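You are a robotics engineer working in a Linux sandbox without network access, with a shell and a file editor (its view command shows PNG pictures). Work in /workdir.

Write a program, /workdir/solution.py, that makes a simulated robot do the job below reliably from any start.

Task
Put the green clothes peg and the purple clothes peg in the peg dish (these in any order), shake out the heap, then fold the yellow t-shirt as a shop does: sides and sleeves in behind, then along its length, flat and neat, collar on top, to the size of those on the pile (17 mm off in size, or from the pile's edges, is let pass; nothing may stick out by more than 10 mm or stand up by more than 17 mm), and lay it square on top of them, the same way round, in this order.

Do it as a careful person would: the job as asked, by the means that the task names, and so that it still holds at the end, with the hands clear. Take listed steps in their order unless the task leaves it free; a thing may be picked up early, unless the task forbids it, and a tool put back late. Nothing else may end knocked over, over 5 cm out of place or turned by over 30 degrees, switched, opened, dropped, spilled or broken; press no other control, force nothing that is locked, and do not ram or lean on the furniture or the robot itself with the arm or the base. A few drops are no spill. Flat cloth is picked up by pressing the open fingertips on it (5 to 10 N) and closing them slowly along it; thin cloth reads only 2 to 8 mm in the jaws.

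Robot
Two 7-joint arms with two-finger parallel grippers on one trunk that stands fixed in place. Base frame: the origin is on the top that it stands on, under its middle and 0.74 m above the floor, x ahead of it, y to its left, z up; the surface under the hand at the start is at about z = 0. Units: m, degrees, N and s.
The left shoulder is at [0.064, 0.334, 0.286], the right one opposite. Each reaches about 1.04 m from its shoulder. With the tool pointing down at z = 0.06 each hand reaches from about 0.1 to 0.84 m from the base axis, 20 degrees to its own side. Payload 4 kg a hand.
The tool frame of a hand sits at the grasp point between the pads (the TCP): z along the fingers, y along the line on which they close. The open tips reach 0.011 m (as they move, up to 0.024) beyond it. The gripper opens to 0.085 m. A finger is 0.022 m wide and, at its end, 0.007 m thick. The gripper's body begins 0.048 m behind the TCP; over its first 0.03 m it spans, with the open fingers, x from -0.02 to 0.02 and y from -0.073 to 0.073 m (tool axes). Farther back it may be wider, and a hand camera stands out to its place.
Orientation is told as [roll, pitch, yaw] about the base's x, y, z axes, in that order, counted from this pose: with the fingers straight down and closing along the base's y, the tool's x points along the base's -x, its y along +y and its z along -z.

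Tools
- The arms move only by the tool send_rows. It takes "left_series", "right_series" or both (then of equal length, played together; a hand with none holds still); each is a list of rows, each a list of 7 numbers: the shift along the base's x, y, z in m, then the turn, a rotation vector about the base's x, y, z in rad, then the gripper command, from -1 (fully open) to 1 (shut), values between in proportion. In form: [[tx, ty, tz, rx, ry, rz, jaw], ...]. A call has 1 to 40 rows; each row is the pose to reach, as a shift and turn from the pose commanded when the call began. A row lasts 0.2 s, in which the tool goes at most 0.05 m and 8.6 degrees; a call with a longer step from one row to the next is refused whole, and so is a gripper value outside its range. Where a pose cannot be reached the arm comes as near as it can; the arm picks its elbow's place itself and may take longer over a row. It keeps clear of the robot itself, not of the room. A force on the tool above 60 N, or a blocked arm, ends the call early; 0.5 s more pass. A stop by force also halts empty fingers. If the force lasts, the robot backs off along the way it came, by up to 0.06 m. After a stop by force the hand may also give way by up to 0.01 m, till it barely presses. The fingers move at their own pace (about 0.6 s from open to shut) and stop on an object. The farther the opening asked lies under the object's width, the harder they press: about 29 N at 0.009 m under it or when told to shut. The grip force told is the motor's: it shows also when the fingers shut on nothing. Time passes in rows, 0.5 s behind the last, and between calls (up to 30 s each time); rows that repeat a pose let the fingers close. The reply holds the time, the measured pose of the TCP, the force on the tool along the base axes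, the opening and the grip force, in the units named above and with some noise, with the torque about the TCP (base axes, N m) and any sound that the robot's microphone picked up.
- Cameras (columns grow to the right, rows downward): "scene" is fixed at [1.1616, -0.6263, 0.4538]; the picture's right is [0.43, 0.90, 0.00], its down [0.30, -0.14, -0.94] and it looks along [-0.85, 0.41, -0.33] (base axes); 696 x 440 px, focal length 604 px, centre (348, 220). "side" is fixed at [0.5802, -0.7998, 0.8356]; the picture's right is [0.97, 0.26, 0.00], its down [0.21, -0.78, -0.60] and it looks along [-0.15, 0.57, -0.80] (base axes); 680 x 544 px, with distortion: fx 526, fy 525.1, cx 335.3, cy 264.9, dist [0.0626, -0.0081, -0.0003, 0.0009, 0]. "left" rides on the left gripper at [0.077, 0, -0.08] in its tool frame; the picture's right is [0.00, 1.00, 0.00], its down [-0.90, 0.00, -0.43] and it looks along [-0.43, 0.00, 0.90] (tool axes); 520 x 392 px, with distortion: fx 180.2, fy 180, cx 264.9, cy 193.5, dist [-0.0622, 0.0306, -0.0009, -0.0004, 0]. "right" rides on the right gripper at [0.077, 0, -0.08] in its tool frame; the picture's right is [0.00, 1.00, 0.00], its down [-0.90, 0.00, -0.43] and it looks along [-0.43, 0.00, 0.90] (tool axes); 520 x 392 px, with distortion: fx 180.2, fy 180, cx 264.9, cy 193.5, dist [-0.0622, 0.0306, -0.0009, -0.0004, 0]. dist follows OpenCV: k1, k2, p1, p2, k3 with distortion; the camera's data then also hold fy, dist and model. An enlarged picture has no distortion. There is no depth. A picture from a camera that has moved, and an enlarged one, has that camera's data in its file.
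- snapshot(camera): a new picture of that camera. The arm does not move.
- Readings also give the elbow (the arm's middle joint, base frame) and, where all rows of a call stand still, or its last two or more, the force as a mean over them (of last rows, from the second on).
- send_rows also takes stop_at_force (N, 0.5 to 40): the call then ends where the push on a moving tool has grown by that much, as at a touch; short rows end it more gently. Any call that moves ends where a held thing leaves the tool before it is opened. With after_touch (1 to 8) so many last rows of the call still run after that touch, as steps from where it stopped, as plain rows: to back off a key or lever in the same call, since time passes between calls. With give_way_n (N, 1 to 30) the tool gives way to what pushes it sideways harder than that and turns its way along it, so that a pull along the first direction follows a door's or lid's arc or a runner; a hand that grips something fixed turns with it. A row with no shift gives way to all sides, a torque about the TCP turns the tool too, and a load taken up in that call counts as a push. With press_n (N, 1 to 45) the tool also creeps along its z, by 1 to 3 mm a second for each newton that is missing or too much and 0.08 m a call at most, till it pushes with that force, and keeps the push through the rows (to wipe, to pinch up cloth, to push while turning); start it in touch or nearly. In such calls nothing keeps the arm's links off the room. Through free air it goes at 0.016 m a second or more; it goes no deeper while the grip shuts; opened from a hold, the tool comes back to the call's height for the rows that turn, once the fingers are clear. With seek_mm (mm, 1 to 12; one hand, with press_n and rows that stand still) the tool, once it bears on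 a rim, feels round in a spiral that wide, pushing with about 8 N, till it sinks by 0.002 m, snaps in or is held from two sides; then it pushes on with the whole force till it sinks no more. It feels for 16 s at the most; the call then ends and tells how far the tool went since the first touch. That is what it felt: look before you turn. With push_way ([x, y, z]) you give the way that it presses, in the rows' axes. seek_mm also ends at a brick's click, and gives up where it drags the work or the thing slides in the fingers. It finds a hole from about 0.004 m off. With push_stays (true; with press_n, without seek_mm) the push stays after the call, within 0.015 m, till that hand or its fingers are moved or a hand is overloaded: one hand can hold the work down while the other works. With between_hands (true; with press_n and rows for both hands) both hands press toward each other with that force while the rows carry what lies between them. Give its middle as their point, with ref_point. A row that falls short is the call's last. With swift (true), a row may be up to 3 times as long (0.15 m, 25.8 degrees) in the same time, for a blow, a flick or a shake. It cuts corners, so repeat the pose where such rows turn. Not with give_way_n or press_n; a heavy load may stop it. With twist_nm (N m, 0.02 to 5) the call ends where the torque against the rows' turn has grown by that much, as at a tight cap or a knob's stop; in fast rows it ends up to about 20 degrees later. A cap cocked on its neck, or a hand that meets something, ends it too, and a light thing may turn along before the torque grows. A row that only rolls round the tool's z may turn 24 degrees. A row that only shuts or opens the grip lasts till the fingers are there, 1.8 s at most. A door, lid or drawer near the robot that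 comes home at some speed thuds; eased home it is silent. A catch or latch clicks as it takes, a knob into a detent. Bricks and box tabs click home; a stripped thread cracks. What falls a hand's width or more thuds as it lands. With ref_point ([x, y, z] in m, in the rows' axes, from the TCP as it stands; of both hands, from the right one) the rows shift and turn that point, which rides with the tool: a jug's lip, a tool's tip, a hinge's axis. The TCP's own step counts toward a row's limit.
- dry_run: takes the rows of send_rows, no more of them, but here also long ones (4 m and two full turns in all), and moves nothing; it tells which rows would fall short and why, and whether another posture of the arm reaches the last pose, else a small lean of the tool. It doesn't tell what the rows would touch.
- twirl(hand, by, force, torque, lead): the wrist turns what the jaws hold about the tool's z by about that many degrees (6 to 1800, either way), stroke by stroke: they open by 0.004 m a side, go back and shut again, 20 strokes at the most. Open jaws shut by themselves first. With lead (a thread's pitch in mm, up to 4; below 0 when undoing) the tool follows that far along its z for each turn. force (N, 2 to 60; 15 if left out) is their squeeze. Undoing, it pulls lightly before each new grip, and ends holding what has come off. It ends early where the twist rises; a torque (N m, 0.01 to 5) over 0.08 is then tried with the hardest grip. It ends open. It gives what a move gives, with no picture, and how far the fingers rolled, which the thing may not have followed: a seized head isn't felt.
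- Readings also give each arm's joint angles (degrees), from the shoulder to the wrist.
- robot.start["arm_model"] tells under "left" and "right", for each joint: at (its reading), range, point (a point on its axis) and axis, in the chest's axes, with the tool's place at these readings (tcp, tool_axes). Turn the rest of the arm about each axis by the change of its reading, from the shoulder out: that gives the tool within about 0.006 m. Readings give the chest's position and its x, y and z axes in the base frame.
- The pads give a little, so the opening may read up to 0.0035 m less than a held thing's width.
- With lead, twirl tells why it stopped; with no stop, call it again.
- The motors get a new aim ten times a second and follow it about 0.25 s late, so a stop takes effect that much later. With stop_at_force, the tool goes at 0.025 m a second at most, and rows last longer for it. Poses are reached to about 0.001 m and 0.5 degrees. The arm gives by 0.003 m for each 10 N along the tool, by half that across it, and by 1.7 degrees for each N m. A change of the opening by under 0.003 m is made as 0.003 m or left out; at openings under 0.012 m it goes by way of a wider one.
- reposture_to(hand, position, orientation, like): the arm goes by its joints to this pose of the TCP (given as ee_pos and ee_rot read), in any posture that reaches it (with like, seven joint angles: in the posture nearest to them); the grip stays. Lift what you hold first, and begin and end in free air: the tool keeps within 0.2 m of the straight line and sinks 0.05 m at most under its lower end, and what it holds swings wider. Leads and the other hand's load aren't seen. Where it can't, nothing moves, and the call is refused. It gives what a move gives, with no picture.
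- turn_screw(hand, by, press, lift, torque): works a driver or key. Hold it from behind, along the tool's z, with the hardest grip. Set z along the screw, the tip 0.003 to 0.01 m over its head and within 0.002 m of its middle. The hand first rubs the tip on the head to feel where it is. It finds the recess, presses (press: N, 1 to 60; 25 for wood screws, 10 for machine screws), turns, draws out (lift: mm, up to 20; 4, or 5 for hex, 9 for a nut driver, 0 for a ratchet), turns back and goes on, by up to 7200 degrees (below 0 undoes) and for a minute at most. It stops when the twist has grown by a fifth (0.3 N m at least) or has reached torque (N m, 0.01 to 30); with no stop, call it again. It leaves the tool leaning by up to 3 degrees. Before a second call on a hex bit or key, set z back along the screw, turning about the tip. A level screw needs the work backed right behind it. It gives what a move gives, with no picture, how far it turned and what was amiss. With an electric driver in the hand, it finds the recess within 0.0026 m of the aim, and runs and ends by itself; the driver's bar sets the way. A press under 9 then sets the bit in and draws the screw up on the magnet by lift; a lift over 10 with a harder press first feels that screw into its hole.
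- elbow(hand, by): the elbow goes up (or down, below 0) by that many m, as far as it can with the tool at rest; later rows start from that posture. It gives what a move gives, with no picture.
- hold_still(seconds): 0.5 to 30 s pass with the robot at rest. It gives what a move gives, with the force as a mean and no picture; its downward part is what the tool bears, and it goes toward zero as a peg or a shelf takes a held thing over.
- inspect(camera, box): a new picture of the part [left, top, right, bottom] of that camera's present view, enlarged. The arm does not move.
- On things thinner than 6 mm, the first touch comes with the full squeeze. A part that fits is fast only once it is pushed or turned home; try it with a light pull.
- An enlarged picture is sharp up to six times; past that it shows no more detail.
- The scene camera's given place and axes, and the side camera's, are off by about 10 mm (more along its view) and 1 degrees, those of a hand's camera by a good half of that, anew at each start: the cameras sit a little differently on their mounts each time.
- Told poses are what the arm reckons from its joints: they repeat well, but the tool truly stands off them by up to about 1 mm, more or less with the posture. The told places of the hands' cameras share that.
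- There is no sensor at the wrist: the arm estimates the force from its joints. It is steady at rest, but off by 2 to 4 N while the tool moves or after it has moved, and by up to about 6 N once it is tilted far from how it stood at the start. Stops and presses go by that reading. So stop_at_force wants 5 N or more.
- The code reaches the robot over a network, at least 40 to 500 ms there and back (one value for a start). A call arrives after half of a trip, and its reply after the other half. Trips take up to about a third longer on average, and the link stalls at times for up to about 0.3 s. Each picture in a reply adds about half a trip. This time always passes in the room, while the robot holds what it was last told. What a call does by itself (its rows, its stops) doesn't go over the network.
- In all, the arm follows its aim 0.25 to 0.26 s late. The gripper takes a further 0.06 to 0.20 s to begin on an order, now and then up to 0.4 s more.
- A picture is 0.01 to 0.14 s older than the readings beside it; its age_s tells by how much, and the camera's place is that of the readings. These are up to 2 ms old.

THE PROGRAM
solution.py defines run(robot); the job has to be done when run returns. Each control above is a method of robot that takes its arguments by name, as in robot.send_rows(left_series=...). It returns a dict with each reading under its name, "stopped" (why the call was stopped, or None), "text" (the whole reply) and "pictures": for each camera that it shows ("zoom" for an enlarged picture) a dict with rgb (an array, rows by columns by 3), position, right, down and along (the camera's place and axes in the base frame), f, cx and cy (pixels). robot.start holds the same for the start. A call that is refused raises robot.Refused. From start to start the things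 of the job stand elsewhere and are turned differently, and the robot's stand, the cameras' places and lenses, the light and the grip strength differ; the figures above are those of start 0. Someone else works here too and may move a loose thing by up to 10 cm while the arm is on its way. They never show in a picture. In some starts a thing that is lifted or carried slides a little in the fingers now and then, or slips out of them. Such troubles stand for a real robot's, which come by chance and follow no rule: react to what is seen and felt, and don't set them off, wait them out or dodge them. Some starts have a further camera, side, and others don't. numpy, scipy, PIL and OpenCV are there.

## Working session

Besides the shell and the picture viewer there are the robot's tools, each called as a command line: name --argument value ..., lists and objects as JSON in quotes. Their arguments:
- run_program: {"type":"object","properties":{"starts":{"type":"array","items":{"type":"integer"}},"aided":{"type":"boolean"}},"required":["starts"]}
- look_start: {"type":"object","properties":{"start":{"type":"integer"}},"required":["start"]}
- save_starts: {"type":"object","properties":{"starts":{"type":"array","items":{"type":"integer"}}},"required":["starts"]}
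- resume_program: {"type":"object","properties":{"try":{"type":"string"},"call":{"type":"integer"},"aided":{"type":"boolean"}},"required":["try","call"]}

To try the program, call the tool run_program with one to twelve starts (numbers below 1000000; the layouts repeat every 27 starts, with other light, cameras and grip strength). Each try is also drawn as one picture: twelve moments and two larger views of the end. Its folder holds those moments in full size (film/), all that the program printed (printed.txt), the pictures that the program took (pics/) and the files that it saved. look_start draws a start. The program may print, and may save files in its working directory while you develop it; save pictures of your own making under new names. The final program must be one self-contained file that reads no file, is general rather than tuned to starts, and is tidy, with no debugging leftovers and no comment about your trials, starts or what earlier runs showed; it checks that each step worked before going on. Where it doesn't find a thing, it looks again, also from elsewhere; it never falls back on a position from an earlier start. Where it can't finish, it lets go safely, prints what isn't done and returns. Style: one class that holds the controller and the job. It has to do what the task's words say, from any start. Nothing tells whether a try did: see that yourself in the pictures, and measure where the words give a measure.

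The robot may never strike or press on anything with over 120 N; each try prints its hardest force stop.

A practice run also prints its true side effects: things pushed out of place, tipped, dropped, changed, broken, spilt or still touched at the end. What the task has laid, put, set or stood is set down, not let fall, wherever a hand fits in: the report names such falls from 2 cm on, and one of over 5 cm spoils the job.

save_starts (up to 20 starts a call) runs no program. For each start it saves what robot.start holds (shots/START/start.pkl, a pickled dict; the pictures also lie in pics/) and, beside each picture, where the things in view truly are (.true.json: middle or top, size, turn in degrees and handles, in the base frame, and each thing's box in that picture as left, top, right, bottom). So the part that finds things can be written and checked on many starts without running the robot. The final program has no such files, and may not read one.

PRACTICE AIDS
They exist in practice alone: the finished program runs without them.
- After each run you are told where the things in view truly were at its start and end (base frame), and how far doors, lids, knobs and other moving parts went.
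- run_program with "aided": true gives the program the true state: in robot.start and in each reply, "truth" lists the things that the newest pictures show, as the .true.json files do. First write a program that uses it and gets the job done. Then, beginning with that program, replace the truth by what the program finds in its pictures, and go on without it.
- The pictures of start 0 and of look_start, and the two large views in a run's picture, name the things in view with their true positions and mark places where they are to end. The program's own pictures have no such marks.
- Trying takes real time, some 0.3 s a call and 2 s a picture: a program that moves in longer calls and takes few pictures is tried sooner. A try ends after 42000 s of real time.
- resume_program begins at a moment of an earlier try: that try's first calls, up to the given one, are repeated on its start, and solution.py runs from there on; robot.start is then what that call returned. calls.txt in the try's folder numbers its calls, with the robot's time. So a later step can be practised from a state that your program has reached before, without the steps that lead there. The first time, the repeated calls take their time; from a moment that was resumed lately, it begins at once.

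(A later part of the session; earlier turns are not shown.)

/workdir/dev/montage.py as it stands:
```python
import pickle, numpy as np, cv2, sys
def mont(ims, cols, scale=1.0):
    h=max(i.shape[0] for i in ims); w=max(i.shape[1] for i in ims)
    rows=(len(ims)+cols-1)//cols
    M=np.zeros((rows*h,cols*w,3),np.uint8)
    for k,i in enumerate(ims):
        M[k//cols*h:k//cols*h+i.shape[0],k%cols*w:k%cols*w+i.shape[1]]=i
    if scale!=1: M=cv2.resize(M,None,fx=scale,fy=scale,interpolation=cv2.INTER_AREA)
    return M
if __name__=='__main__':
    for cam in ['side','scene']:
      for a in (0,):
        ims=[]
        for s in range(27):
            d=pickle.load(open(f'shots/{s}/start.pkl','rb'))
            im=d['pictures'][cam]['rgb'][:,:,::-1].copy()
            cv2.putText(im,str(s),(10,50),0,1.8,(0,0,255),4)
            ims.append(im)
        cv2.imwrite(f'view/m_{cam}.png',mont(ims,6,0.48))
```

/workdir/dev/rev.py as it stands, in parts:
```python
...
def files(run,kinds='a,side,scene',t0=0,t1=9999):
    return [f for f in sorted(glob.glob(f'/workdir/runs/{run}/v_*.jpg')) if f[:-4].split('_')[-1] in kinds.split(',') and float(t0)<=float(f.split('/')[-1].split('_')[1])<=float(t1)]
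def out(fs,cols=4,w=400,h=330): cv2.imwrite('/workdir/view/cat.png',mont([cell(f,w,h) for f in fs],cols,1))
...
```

```bash
cd /workdir && grep -A9 'packet' runs/013_start54/log.txt | grep -v TRUTH | cut -c1-300; grep -A9 'packet' runs/013_start123/log.txt | grep -v TRUTH | cut -c1-300; python3 - <<'E'
import sys; sys.path.insert(0,'dev')
from rev import *
fs=files('013_start54','a,side,scene',409,452)
print(len(fs)); out(fs,3,600,480)
E
```

```text
[3710s t=424.9] packet [  0.3602  -0.1033 231.6596] [0.1972 0.2355] 1.3125718510987503
[3740s t=437.4]    go 15 l [0.254, -0.12, 0.082, 3.722, 4.706, 141.66, 0.044] F[0.1, -0.3, -0.5] g0.0435 J[59, 41, -17, 89, 20, 56, -47] r [0.371, -0.234, 0.083, -5.69, 12.15, 141.66, 0.044] F[-1.6, -0.2, -1.4] g0.0443 J[1, 24, -2, 122, -18, 39, -28]
[3745s t=438.9] edge left 40 1.4142135623730951
[3748s t=438.9] edge right 38 1.4142135623730951
[3757s t=441.5]    pinch 2 l [0.259, -0.114, 0.033, 3.722, 4.706, 141.66, 0.044] F[1.2, -2.0, -0.8] g0.0435 J[59, 45, -16, 92, 22, 49, -48] r [0.363, -0.218, 0.035, -10.396, 15.872, 141.66, 0.044] F[-1.6, 2.3, -1.7] g0.0443 J[-1, 34, -6, 121, -22, 36, -22]
[3796s t=443.2]    pinch 4 l [0.259, -0.114, 0.004, 3.722, 4.706, 141.66, 0.044] F[0.3, -0.7, 3.8] g0.044 J[60, 47, -14, 93, 23, 45, -49] r [0.363, -0.218, 0.006, -5.69, 12.15, 141.66, 0.044] F[-0.7, 0.6, 2.3] g0.0448 J[1, 35, -6, 127, -23, 23, -22]
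[3882s t=445.7]    pinch 5 l [0.272, -0.097, 0.002, 3.722, 4.706, 141.66, 0.0] F[-1.3, -4.6, 6.7] g0.0035 J[58, 46, -14, 96, 23, 43, -48] r [0.377, -0.2, 0.004, -5.69, 12.15, 141.66, 0.0] F[-2.0, -0.5, 5.6] g0.0011 J[5, 36, -5, 124, -23, 25, -26]
[3984s t=448.7]    stack 9 l [0.367, 0.023, 0.232, 4.706, -3.722, 141.66, 0.0] F[-0.2, -1.1, -1.7] g0.0027 J[48, 34, -18, 103, 21, 42, -40] r [0.471, -0.081, 0.232, -5.69, 12.15, 141.66, 0.0] F[-0.4, 0.5, -2.1] g0.0 J[13, 28, 0, 115, -20, 40, -36] SHORT stopped in row 3 (right hand): the held thing 
[4043s t=451.1]    move 7 l [0.367, 0.023, 0.232, 4.706, -3.722, 141.66, 0.0] F[1.1, -2.1, -0.6] g0.0027 J[26, 17, -24, 97, 9, 60, -15] r [0.471, -0.081, 0.232, -5.69, 12.15, 141.66, 0.0] F[-0.1, 1.0, -1.6] g0.0 J[22, 25, 1, 84, -14, 71, -54]
[3586s t=398.2] packet [  0.4674   0.0396 419.7625] [0.2027 0.2143] 1.9414698633857794
[3614s t=409.6]    go 14 l [0.449, 0.169, 0.083, 2.162, -8.205, 149.763, 0.04] F[-2.2, -0.5, 0.0] g0.0405 J[7, 29, -12, 113, -2, 33, 14] r [0.59, 0.089, 0.083, -7.346, 11.227, 149.763, 0.04] F[0.3, 0.2, 0.3] g0.0405 J[30, 62, -4, 42, -10, 76, -60]
[3619s t=410.9] edge left 44 4.123105625617661
[3622s t=410.9] edge right 44 4.123105625617661
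[3630s t=413.2]    pinch 2 l [0.452, 0.158, 0.034, 2.162, -8.205, 149.763, 0.04] F[-2.4, 0.8, 0.8] g0.0405 J[9, 35, -11, 114, -1, 26, 12] r [0.579, 0.086, 0.034, -10.367, 6.043, 149.763, 0.04] F[0.4, -0.5, -0.6] g0.0405 J[32, 68, -2, 36, -8, 81, -62]
[3660s t=414.9]    pinch 4 l [0.452, 0.158, 0.005, 2.162, -8.205, 149.763, 0.04] F[-2.8, 1.9, 6.0] g0.0405 J[10, 39, -11, 115, -1, 21, 13] r [0.579, 0.086, 0.005, -8.205, -2.162, 149.763, 0.04] F[0.6, 0.2, 2.5] g0.0405 J[37, 73, 1, 28, -4, 85, -66]
[3728s t=417.2]    pinch 5 l [0.442, 0.141, 0.003, 2.162, -8.205, 149.763, 0.0] F[-1.1, 1.7, 9.6] g0.0024 J[13, 38, -10, 115, -1, 21, 10] r [0.569, 0.069, 0.003, -8.205, -2.162, 149.763, 0.0] F[0.0, 3.0, 4.0] g0.0043 J[36, 69, 1, 38, -4, 79, -65]
[3832s t=420.7]    stack 9 l [0.372, 0.02, 0.214, 5.184, -3.022, 149.763, 0.0] F[-2.1, 0.4, 0.5] g0.0024 J[42, 17, -3, 99, 3, 57, -17] r [0.499, -0.051, 0.214, -10.367, 6.043, 149.763, 0.0] F[0.9, 1.2, -2.9] g0.0041 J[24, 37, -3, 67, -8, 82, -55]
9
```

View /workdir/view/cat.png

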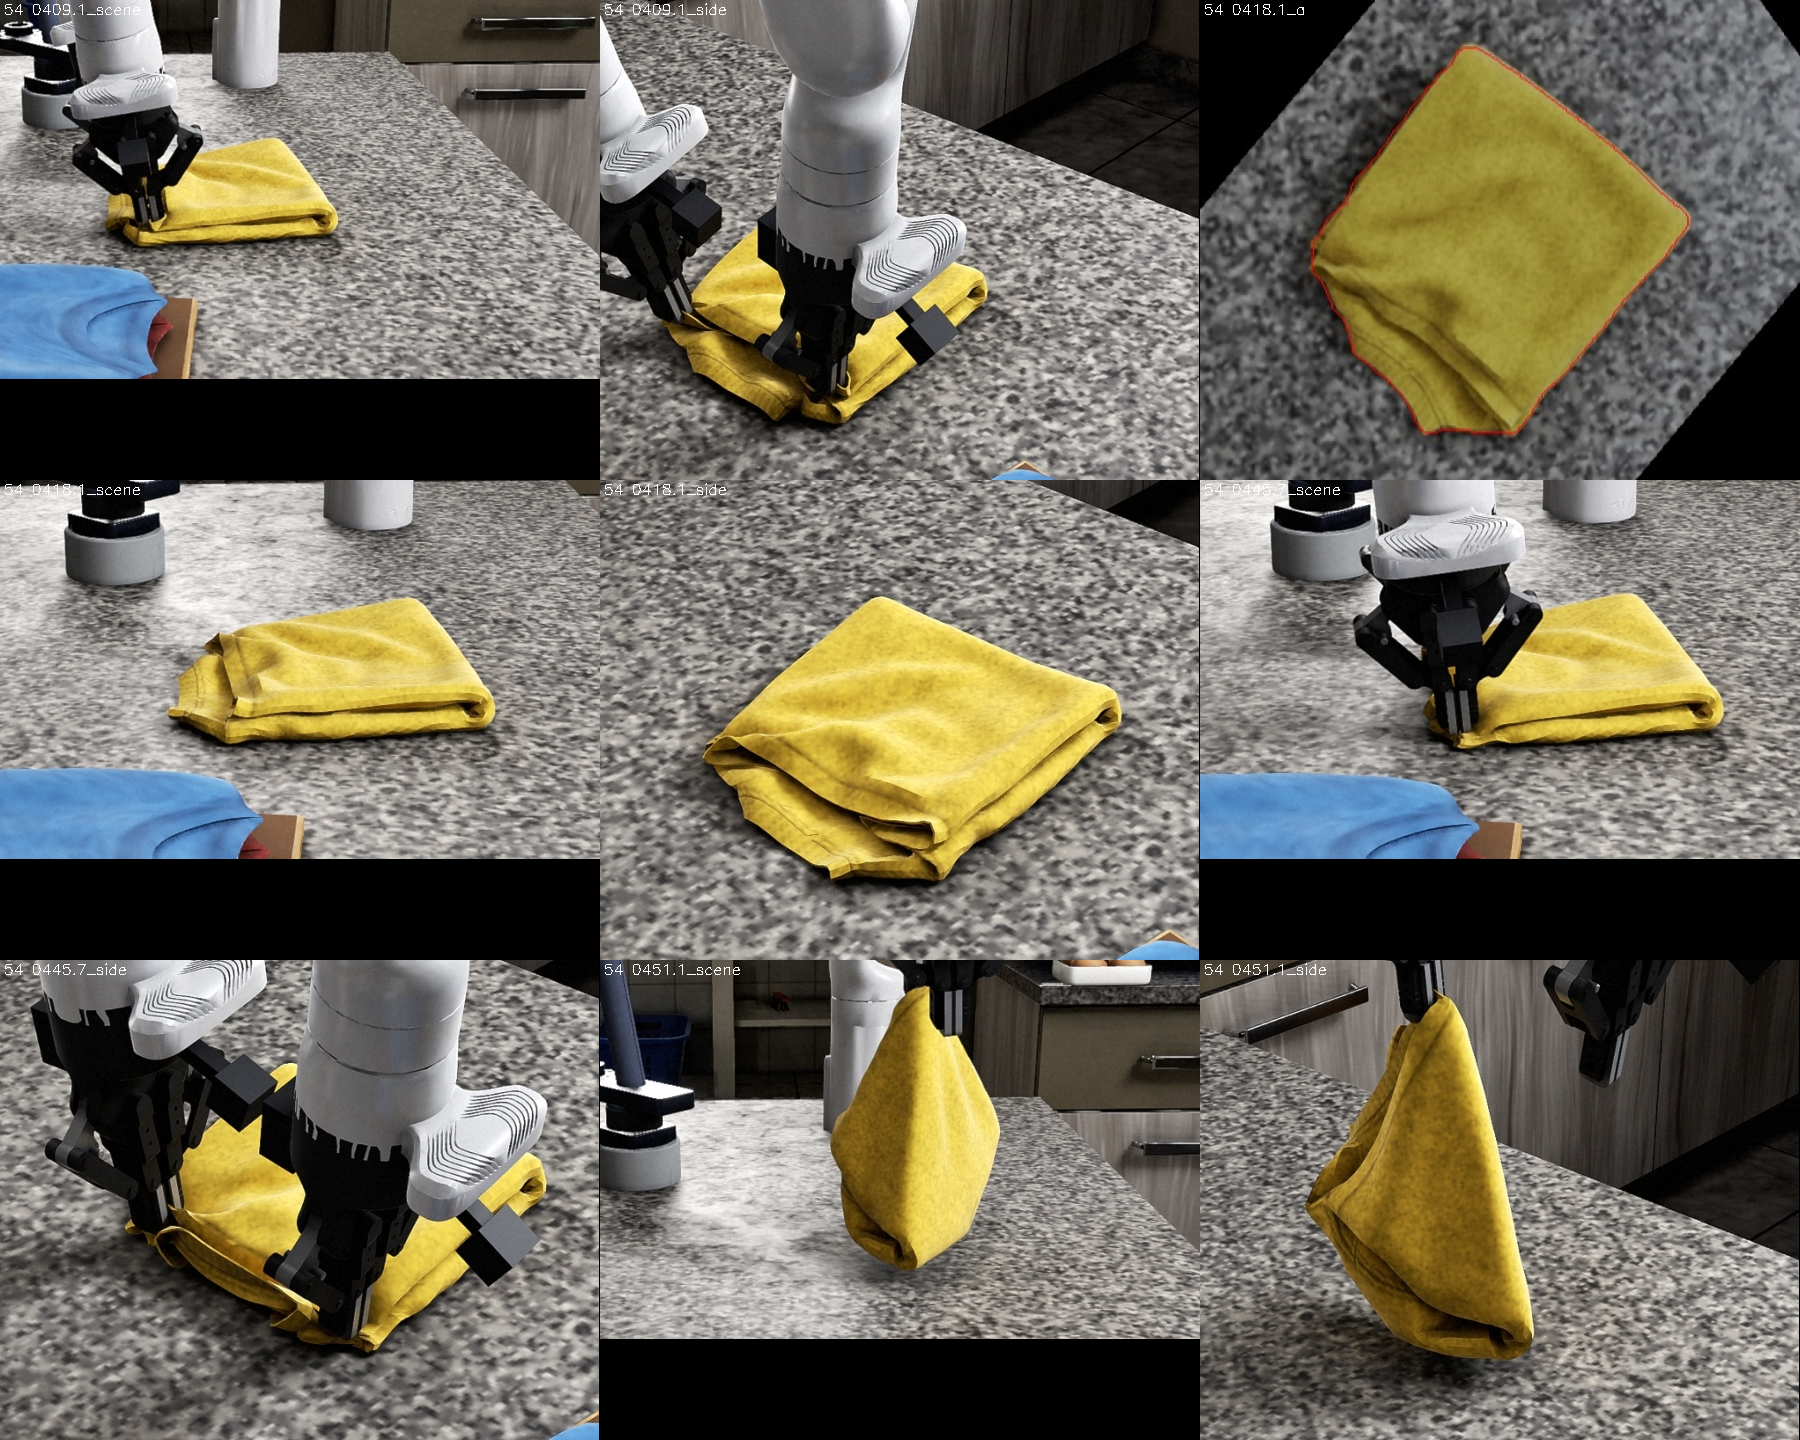

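```bash
cd /workdir && python3 - <<'E'
import sys; sys.path.insert(0,'dev')
from rev import *
import re
fs=[]
for r in '012_start65','012_start113','012_start160','013_start123':
    L=open(f'runs/{r}/log.txt').read()
    t=float(re.search(r't=([\d.]+)\] packet',L)[1])
    g=files(r,'a,side,scene',t-12,t); print(r,t,g); fs+=(g+g+g)[:3]
out(fs,3,600,440)
E
```

```text
012_start65 366.6 ['/workdir/runs/012_start65/v_0361.6_a.jpg', '/workdir/runs/012_start65/v_0361.6_scene.jpg', '/workdir/runs/012_start65/v_0361.6_side.jpg']
012_start113 383.6 ['/workdir/runs/012_start113/v_0378.6_a.jpg', '/workdir/runs/012_start113/v_0378.6_scene.jpg', '/workdir/runs/012_start113/v_0378.6_side.jpg']
012_start160 364.1 ['/workdir/runs/012_start160/v_0358.6_a.jpg', '/workdir/runs/012_start160/v_0358.6_scene.jpg', '/workdir/runs/012_start160/v_0358.6_side.jpg']
013_start123 398.2 ['/workdir/runs/013_start123/v_0391.9_a.jpg', '/workdir/runs/013_start123/v_0391.9_scene.jpg', '/workdir/runs/013_start123/v_0391.9_side.jpg']
```

View /workdir/view/cat.png

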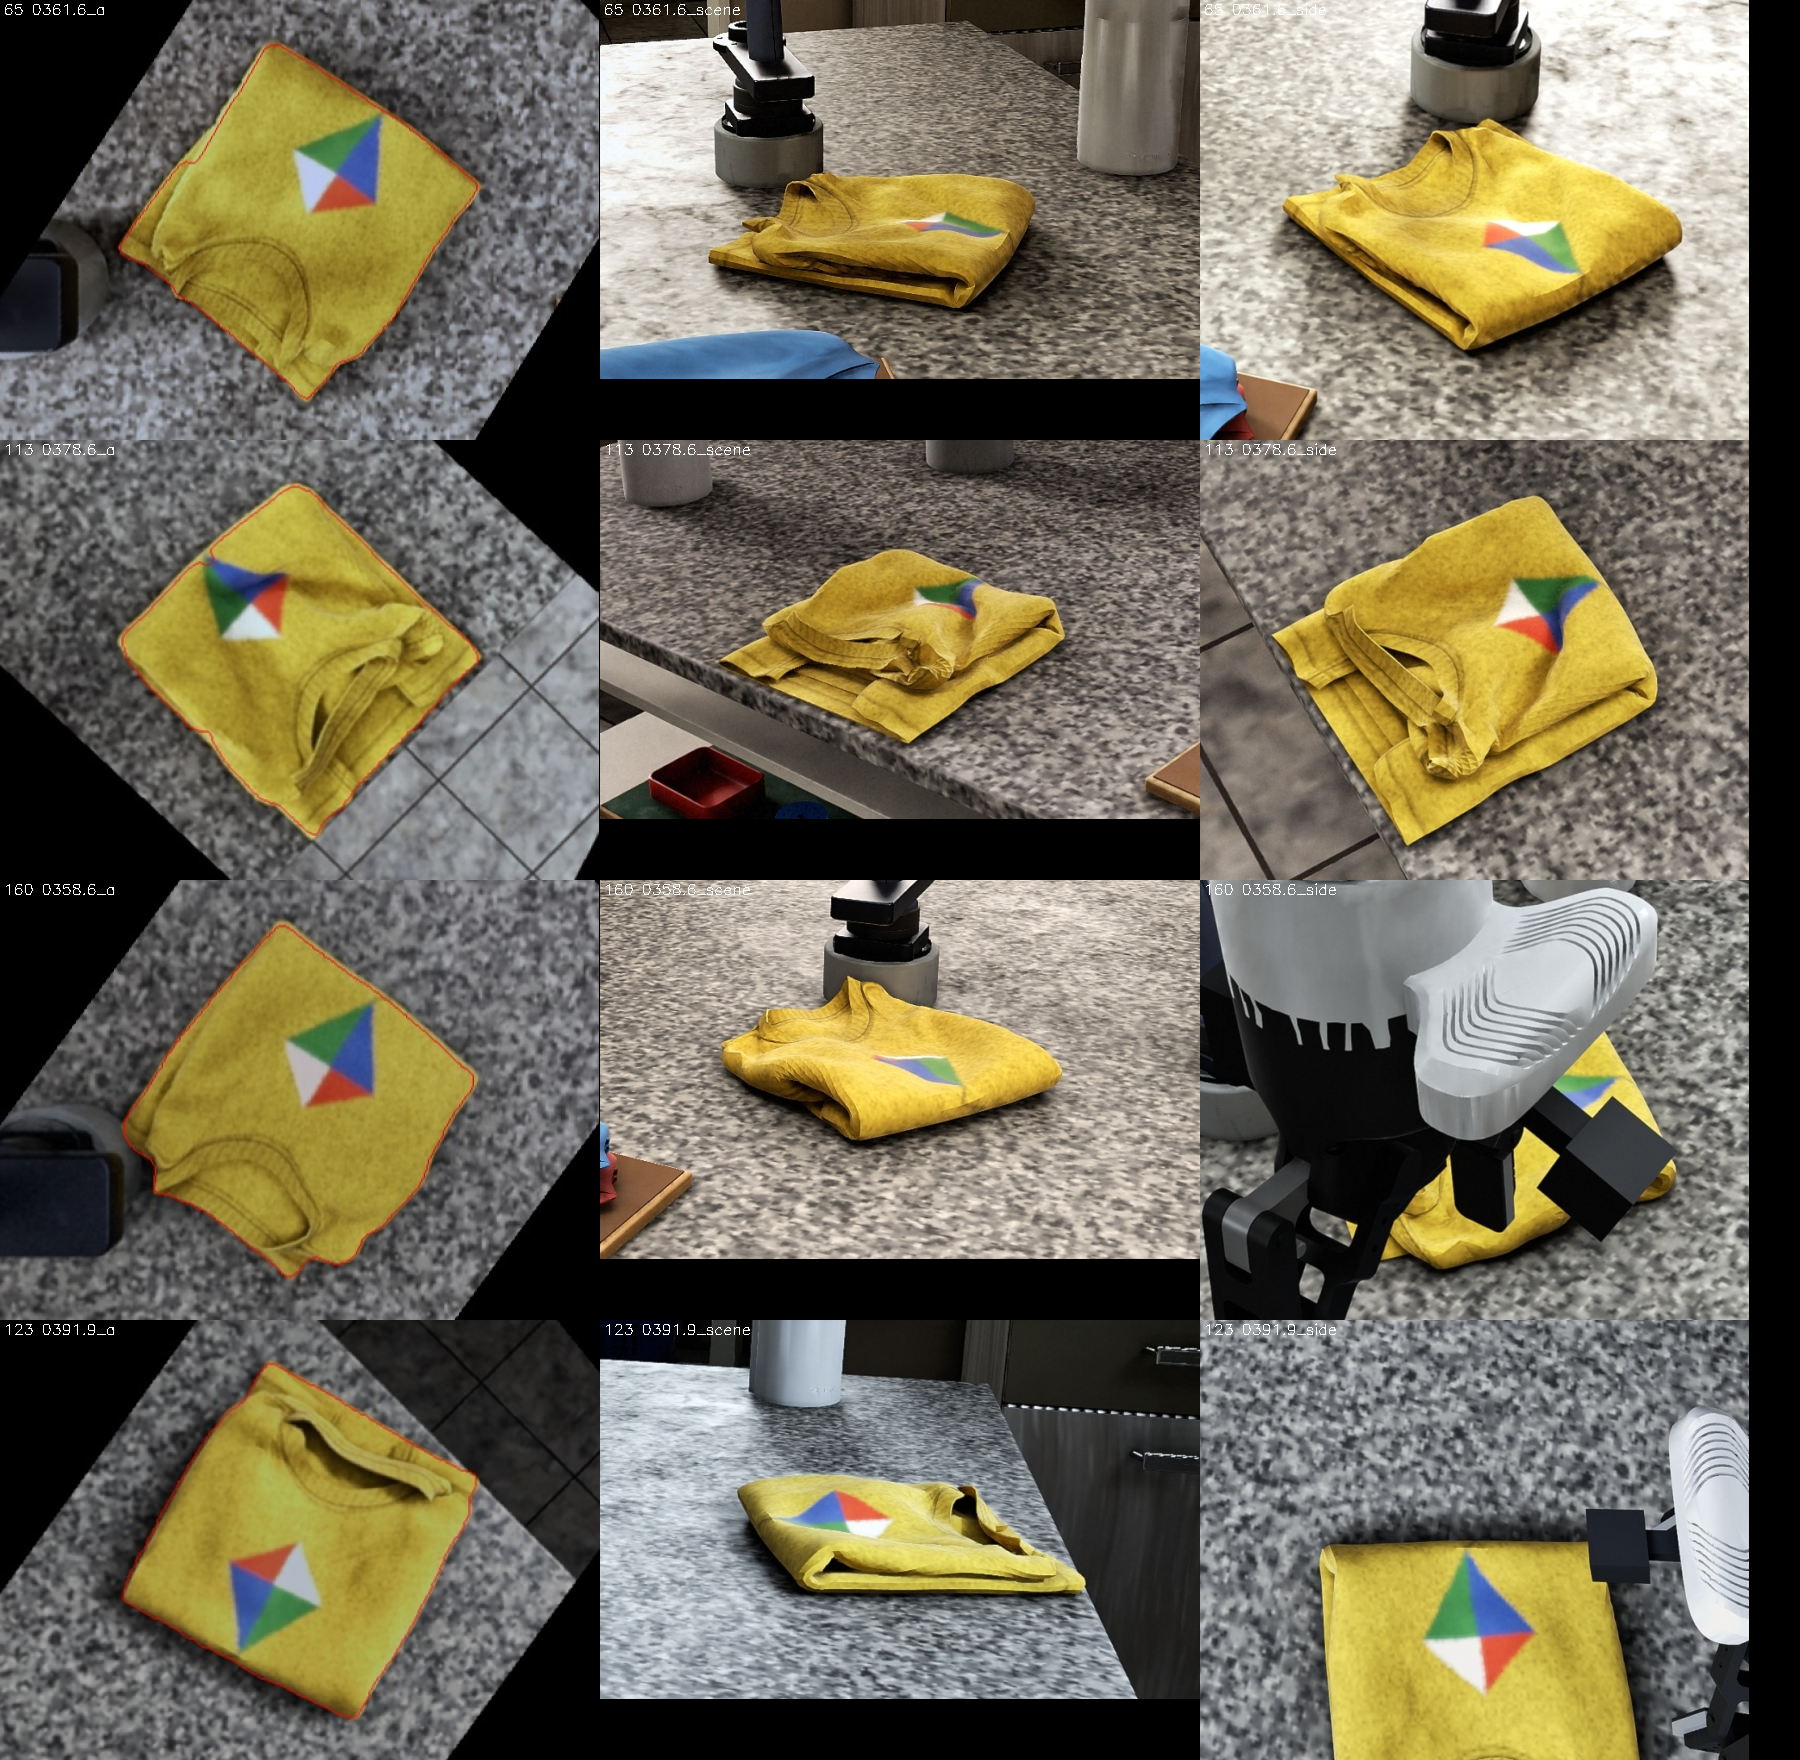

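```bash
cd /workdir && awk '/t=319.9\] fold/,/t=393.2\] fold/' runs/013_start166/log.txt | grep -E 'pinch|fold' | cut -c1-290; echo; for r in 34 54 98 123 157; do grep -E '   pinch 5' runs/013_start$r/log.txt | grep -o -E ' F\[[^]]*\] g[0-9.]*' | awk '{printf "%s %s | ",$3,$4}'; echo; done; python3 - <<'E'
import sys; sys.path.insert(0,'dev')
from rev import *
fs=files('013_start166','a,side,scene',215,400)
print(len(fs)); out(fs[:20],5,360,290)
E
```

```text
[2725s t=319.9] fold 0.08664562377957617 [array([  0.5062,   0.1848, 154.0928]), array([  0.43  ,  -0.0475, 154.0928])]
[2765s t=332.0]    pinch 2 l [0.521, 0.177, 0.042, 0.0, 0.0, 244.093, 0.032] F[-1.2, 0.3, -0.7] g0.0316 J[20, 40, 3, 97, -3, 42, -79] r [0.445, -0.055, 0.03, 0.0, 0.0, 244.093, 0.032] F[0.5, -1.6, 1.3] g0.0324 J[21, 43, -21, 99, 22, 41, 9]
[2792s t=333.4]    pinch 4 l [0.521, 0.177, 0.014, 0.0, 0.0, 244.093, 0.032] F[0.1, -0.2, -0.7] g0.0316 J[20, 43, 3, 98, -3, 38, -79] r [0.445, -0.055, 0.002, 0.0, 0.0, 244.093, 0.032] F[0.0, -1.0, 4.8] g0.0324 J[22, 45, -20, 100, 23, 37, 8]
[2829s t=335.0]    pinch 5 l [0.507, 0.184, 0.014, 0.0, 0.0, 244.093, 0.0] F[0.2, -0.3, -0.8] g0.0 J[20, 41, 3, 101, -3, 36, -78] r [0.431, -0.048, 0.002, 0.0, 0.0, 244.093, 0.0] F[0.3, -0.4, 0.6] g0.0024 J[24, 45, -19, 101, 23, 37, 6]
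[2855s t=336.4]    pinch 4 l [0.521, 0.177, 0.072, 0.0, 0.0, 244.093, 0.032] F[0.0, 0.2, -1.3] g0.0321 J[21, 37, 4, 96, -3, 46, -79] r [0.445, -0.055, 0.06, 0.0, 0.0, 244.093, 0.032] F[0.8, -0.2, 0.6] g0.0324 J[20, 40, -22, 98, 20, 45, 11]
[2889s t=340.5] fold 0.09436445359749832 [array([  0.5036,   0.1808, 154.5536]), array([  0.3958,  -0.0327, 154.5536])]
[2930s t=356.5]    pinch 2 l [0.519, 0.173, 0.042, 0.0, 0.0, 244.554, 0.032] F[-0.1, -0.5, -0.6] g0.0321 J[20, 40, 3, 97, -3, 42, -80] r [0.411, -0.04, 0.03, 0.0, 0.0, 244.554, 0.032] F[-0.6, -1.1, 1.7] g0.0324 J[25, 41, -21, 103, 22, 39, 5]
[2947s t=357.9]    pinch 4 l [0.519, 0.173, 0.014, 0.0, 0.0, 244.554, 0.032] F[0.4, 1.7, -1.0] g0.0321 J[20, 43, 3, 98, -3, 38, -79] r [0.411, -0.04, 0.002, 0.0, 0.0, 244.554, 0.032] F[-1.0, -0.8, 3.9] g0.0324 J[26, 44, -19, 103, 23, 35, 4]
[2983s t=359.5]    pinch 5 l [0.505, 0.18, 0.014, 0.0, 0.0, 244.554, 0.0] F[-1.6, -0.4, -0.2] g0.0 J[20, 41, 3, 101, -3, 37, -79] r [0.397, -0.033, 0.002, 0.0, 0.0, 244.554, 0.0] F[0.8, -1.3, 1.7] g0.0024 J[28, 43, -19, 105, 23, 34, 2]
[3011s t=360.9]    pinch 4 l [0.519, 0.173, 0.072, 0.0, 0.0, 244.554, 0.032] F[0.3, -0.2, -1.1] g0.0321 J[21, 37, 4, 95, -3, 47, -80] r [0.411, -0.04, 0.06, 0.0, 0.0, 244.554, 0.032] F[-0.6, -0.5, 0.1] g0.0324 J[24, 38, -23, 102, 20, 43, 7]
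[3048s t=364.9] fold 0.09805030671673172 [array([  0.5011,   0.1743, 154.5676]), array([  0.4266,  -0.0494, 154.5676])]
[3090s t=380.8]    pinch 2 l [0.516, 0.167, 0.03, 0.0, 0.0, 244.568, 0.032] F[-0.6, -0.4, -0.9] g0.0321 J[21, 41, 3, 97, -3, 41, -81] r [0.442, -0.057, 0.03, 0.0, 0.0, 244.568, 0.032] F[-0.5, -1.0, 1.4] g0.0324 J[23, 42, -18, 100, 18, 40, 12]
[3107s t=382.2]    pinch 4 l [0.516, 0.167, 0.002, 0.0, 0.0, 244.568, 0.032] F[-0.5, 0.8, 3.7] g0.0321 J[21, 44, 3, 98, -3, 37, -81] r [0.442, -0.057, 0.002, 0.0, 0.0, 244.568, 0.032] F[-0.6, -0.5, 5.0] g0.0324 J[24, 45, -16, 101, 19, 36, 11]
[3150s t=383.8]    pinch 5 l [0.502, 0.174, 0.002, 0.0, 0.0, 244.568, 0.0] F[0.0, -0.3, 0.9] g0.0019 J[21, 43, 3, 101, -3, 35, -80] r [0.428, -0.05, 0.002, 0.0, 0.0, 244.568, 0.0] F[1.8, -0.4, 0.0] g0.0027 J[26, 44, -16, 102, 19, 36, 10]
[3220s t=386.0]    fold 8 l [0.403, 0.221, 0.009, 0.133, -6.707, 244.568, 0.0] F[0.0, 1.0, 0.4] g0.0019 J[7, 34, -6, 124, -8, 20, -68] r [0.276, 0.022, 0.009, 13.546, -6.442, 244.568, 0.0] F[-0.4, -1.1, 2.1] g0.0027 J[68, 39, -2, 113, 31, 32, -32]
[3324s t=393.2] fold 0.5970427302080031 [array([  0.2559,   0.2977, 334.0787]), array([  0.0873,   0.005 , 334.0787])]

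0.2] g0.0019 | 5.3] g0.0019 | 2.1] g0.0016 | 2.2] g0.0019 | -0.3] g0.0024 | 0.6] g0.0029 | 11.5] g0.0051 | 3.3] g0.0019 | 3.0] g0.004 | 3.7] g0.0024 | 11.6] g0.0061 | 8.1] g0.0045 | 
3.0] g0.0024 | -0.9] g0.0024 | 1.4] g0.0019 | 1.9] g0.0019 | 1.8] g0.0024 | -1.1] g0.0024 | 2.6] g0.0027 | -0.8] g0.0024 | -2.4] g0.0019 | 2.1] g0.0019 | 6.7] g0.0035 | 5.6] g0.0011 | 
0.3] g0.0023 | 3.7] g0.0023 | 0.9] g0.002 | 0.5] g0.0017 | -0.9] g0.0023 | 1.0] g0.0023 | 0.4] g0.0023 | 0.1] g0.0026 | 1.0] g0.002 | 1.8] g0.0017 | 7.6] g0.002 | 4.0] g0.0043 | 
3.5] g0.0024 | -1.3] g0.002 | 3.2] g0.002 | 1.1] g0.0015 | 3.8] g0.002 | 1.3] g0.002 | 4.0] g0.002 | 5.7] g0.0024 | 3.9] g0.0032 | 4.1] g0.0041 | 9.6] g0.0024 | 4.0] g0.0043 | 
0.2] g0.0024 | 1.0] g0.0024 | 0.3] g0.0024 | 3.0] g0.002 | 2.5] g0.0024 | 1.7] g0.0024 | 3.7] g0.0027 | 1.3] g0.0031 | 1.8] g0.002 | 0.4] g0.0017 | 11.5] g0.0068 | 5.8] g0.0082 | 
22
```

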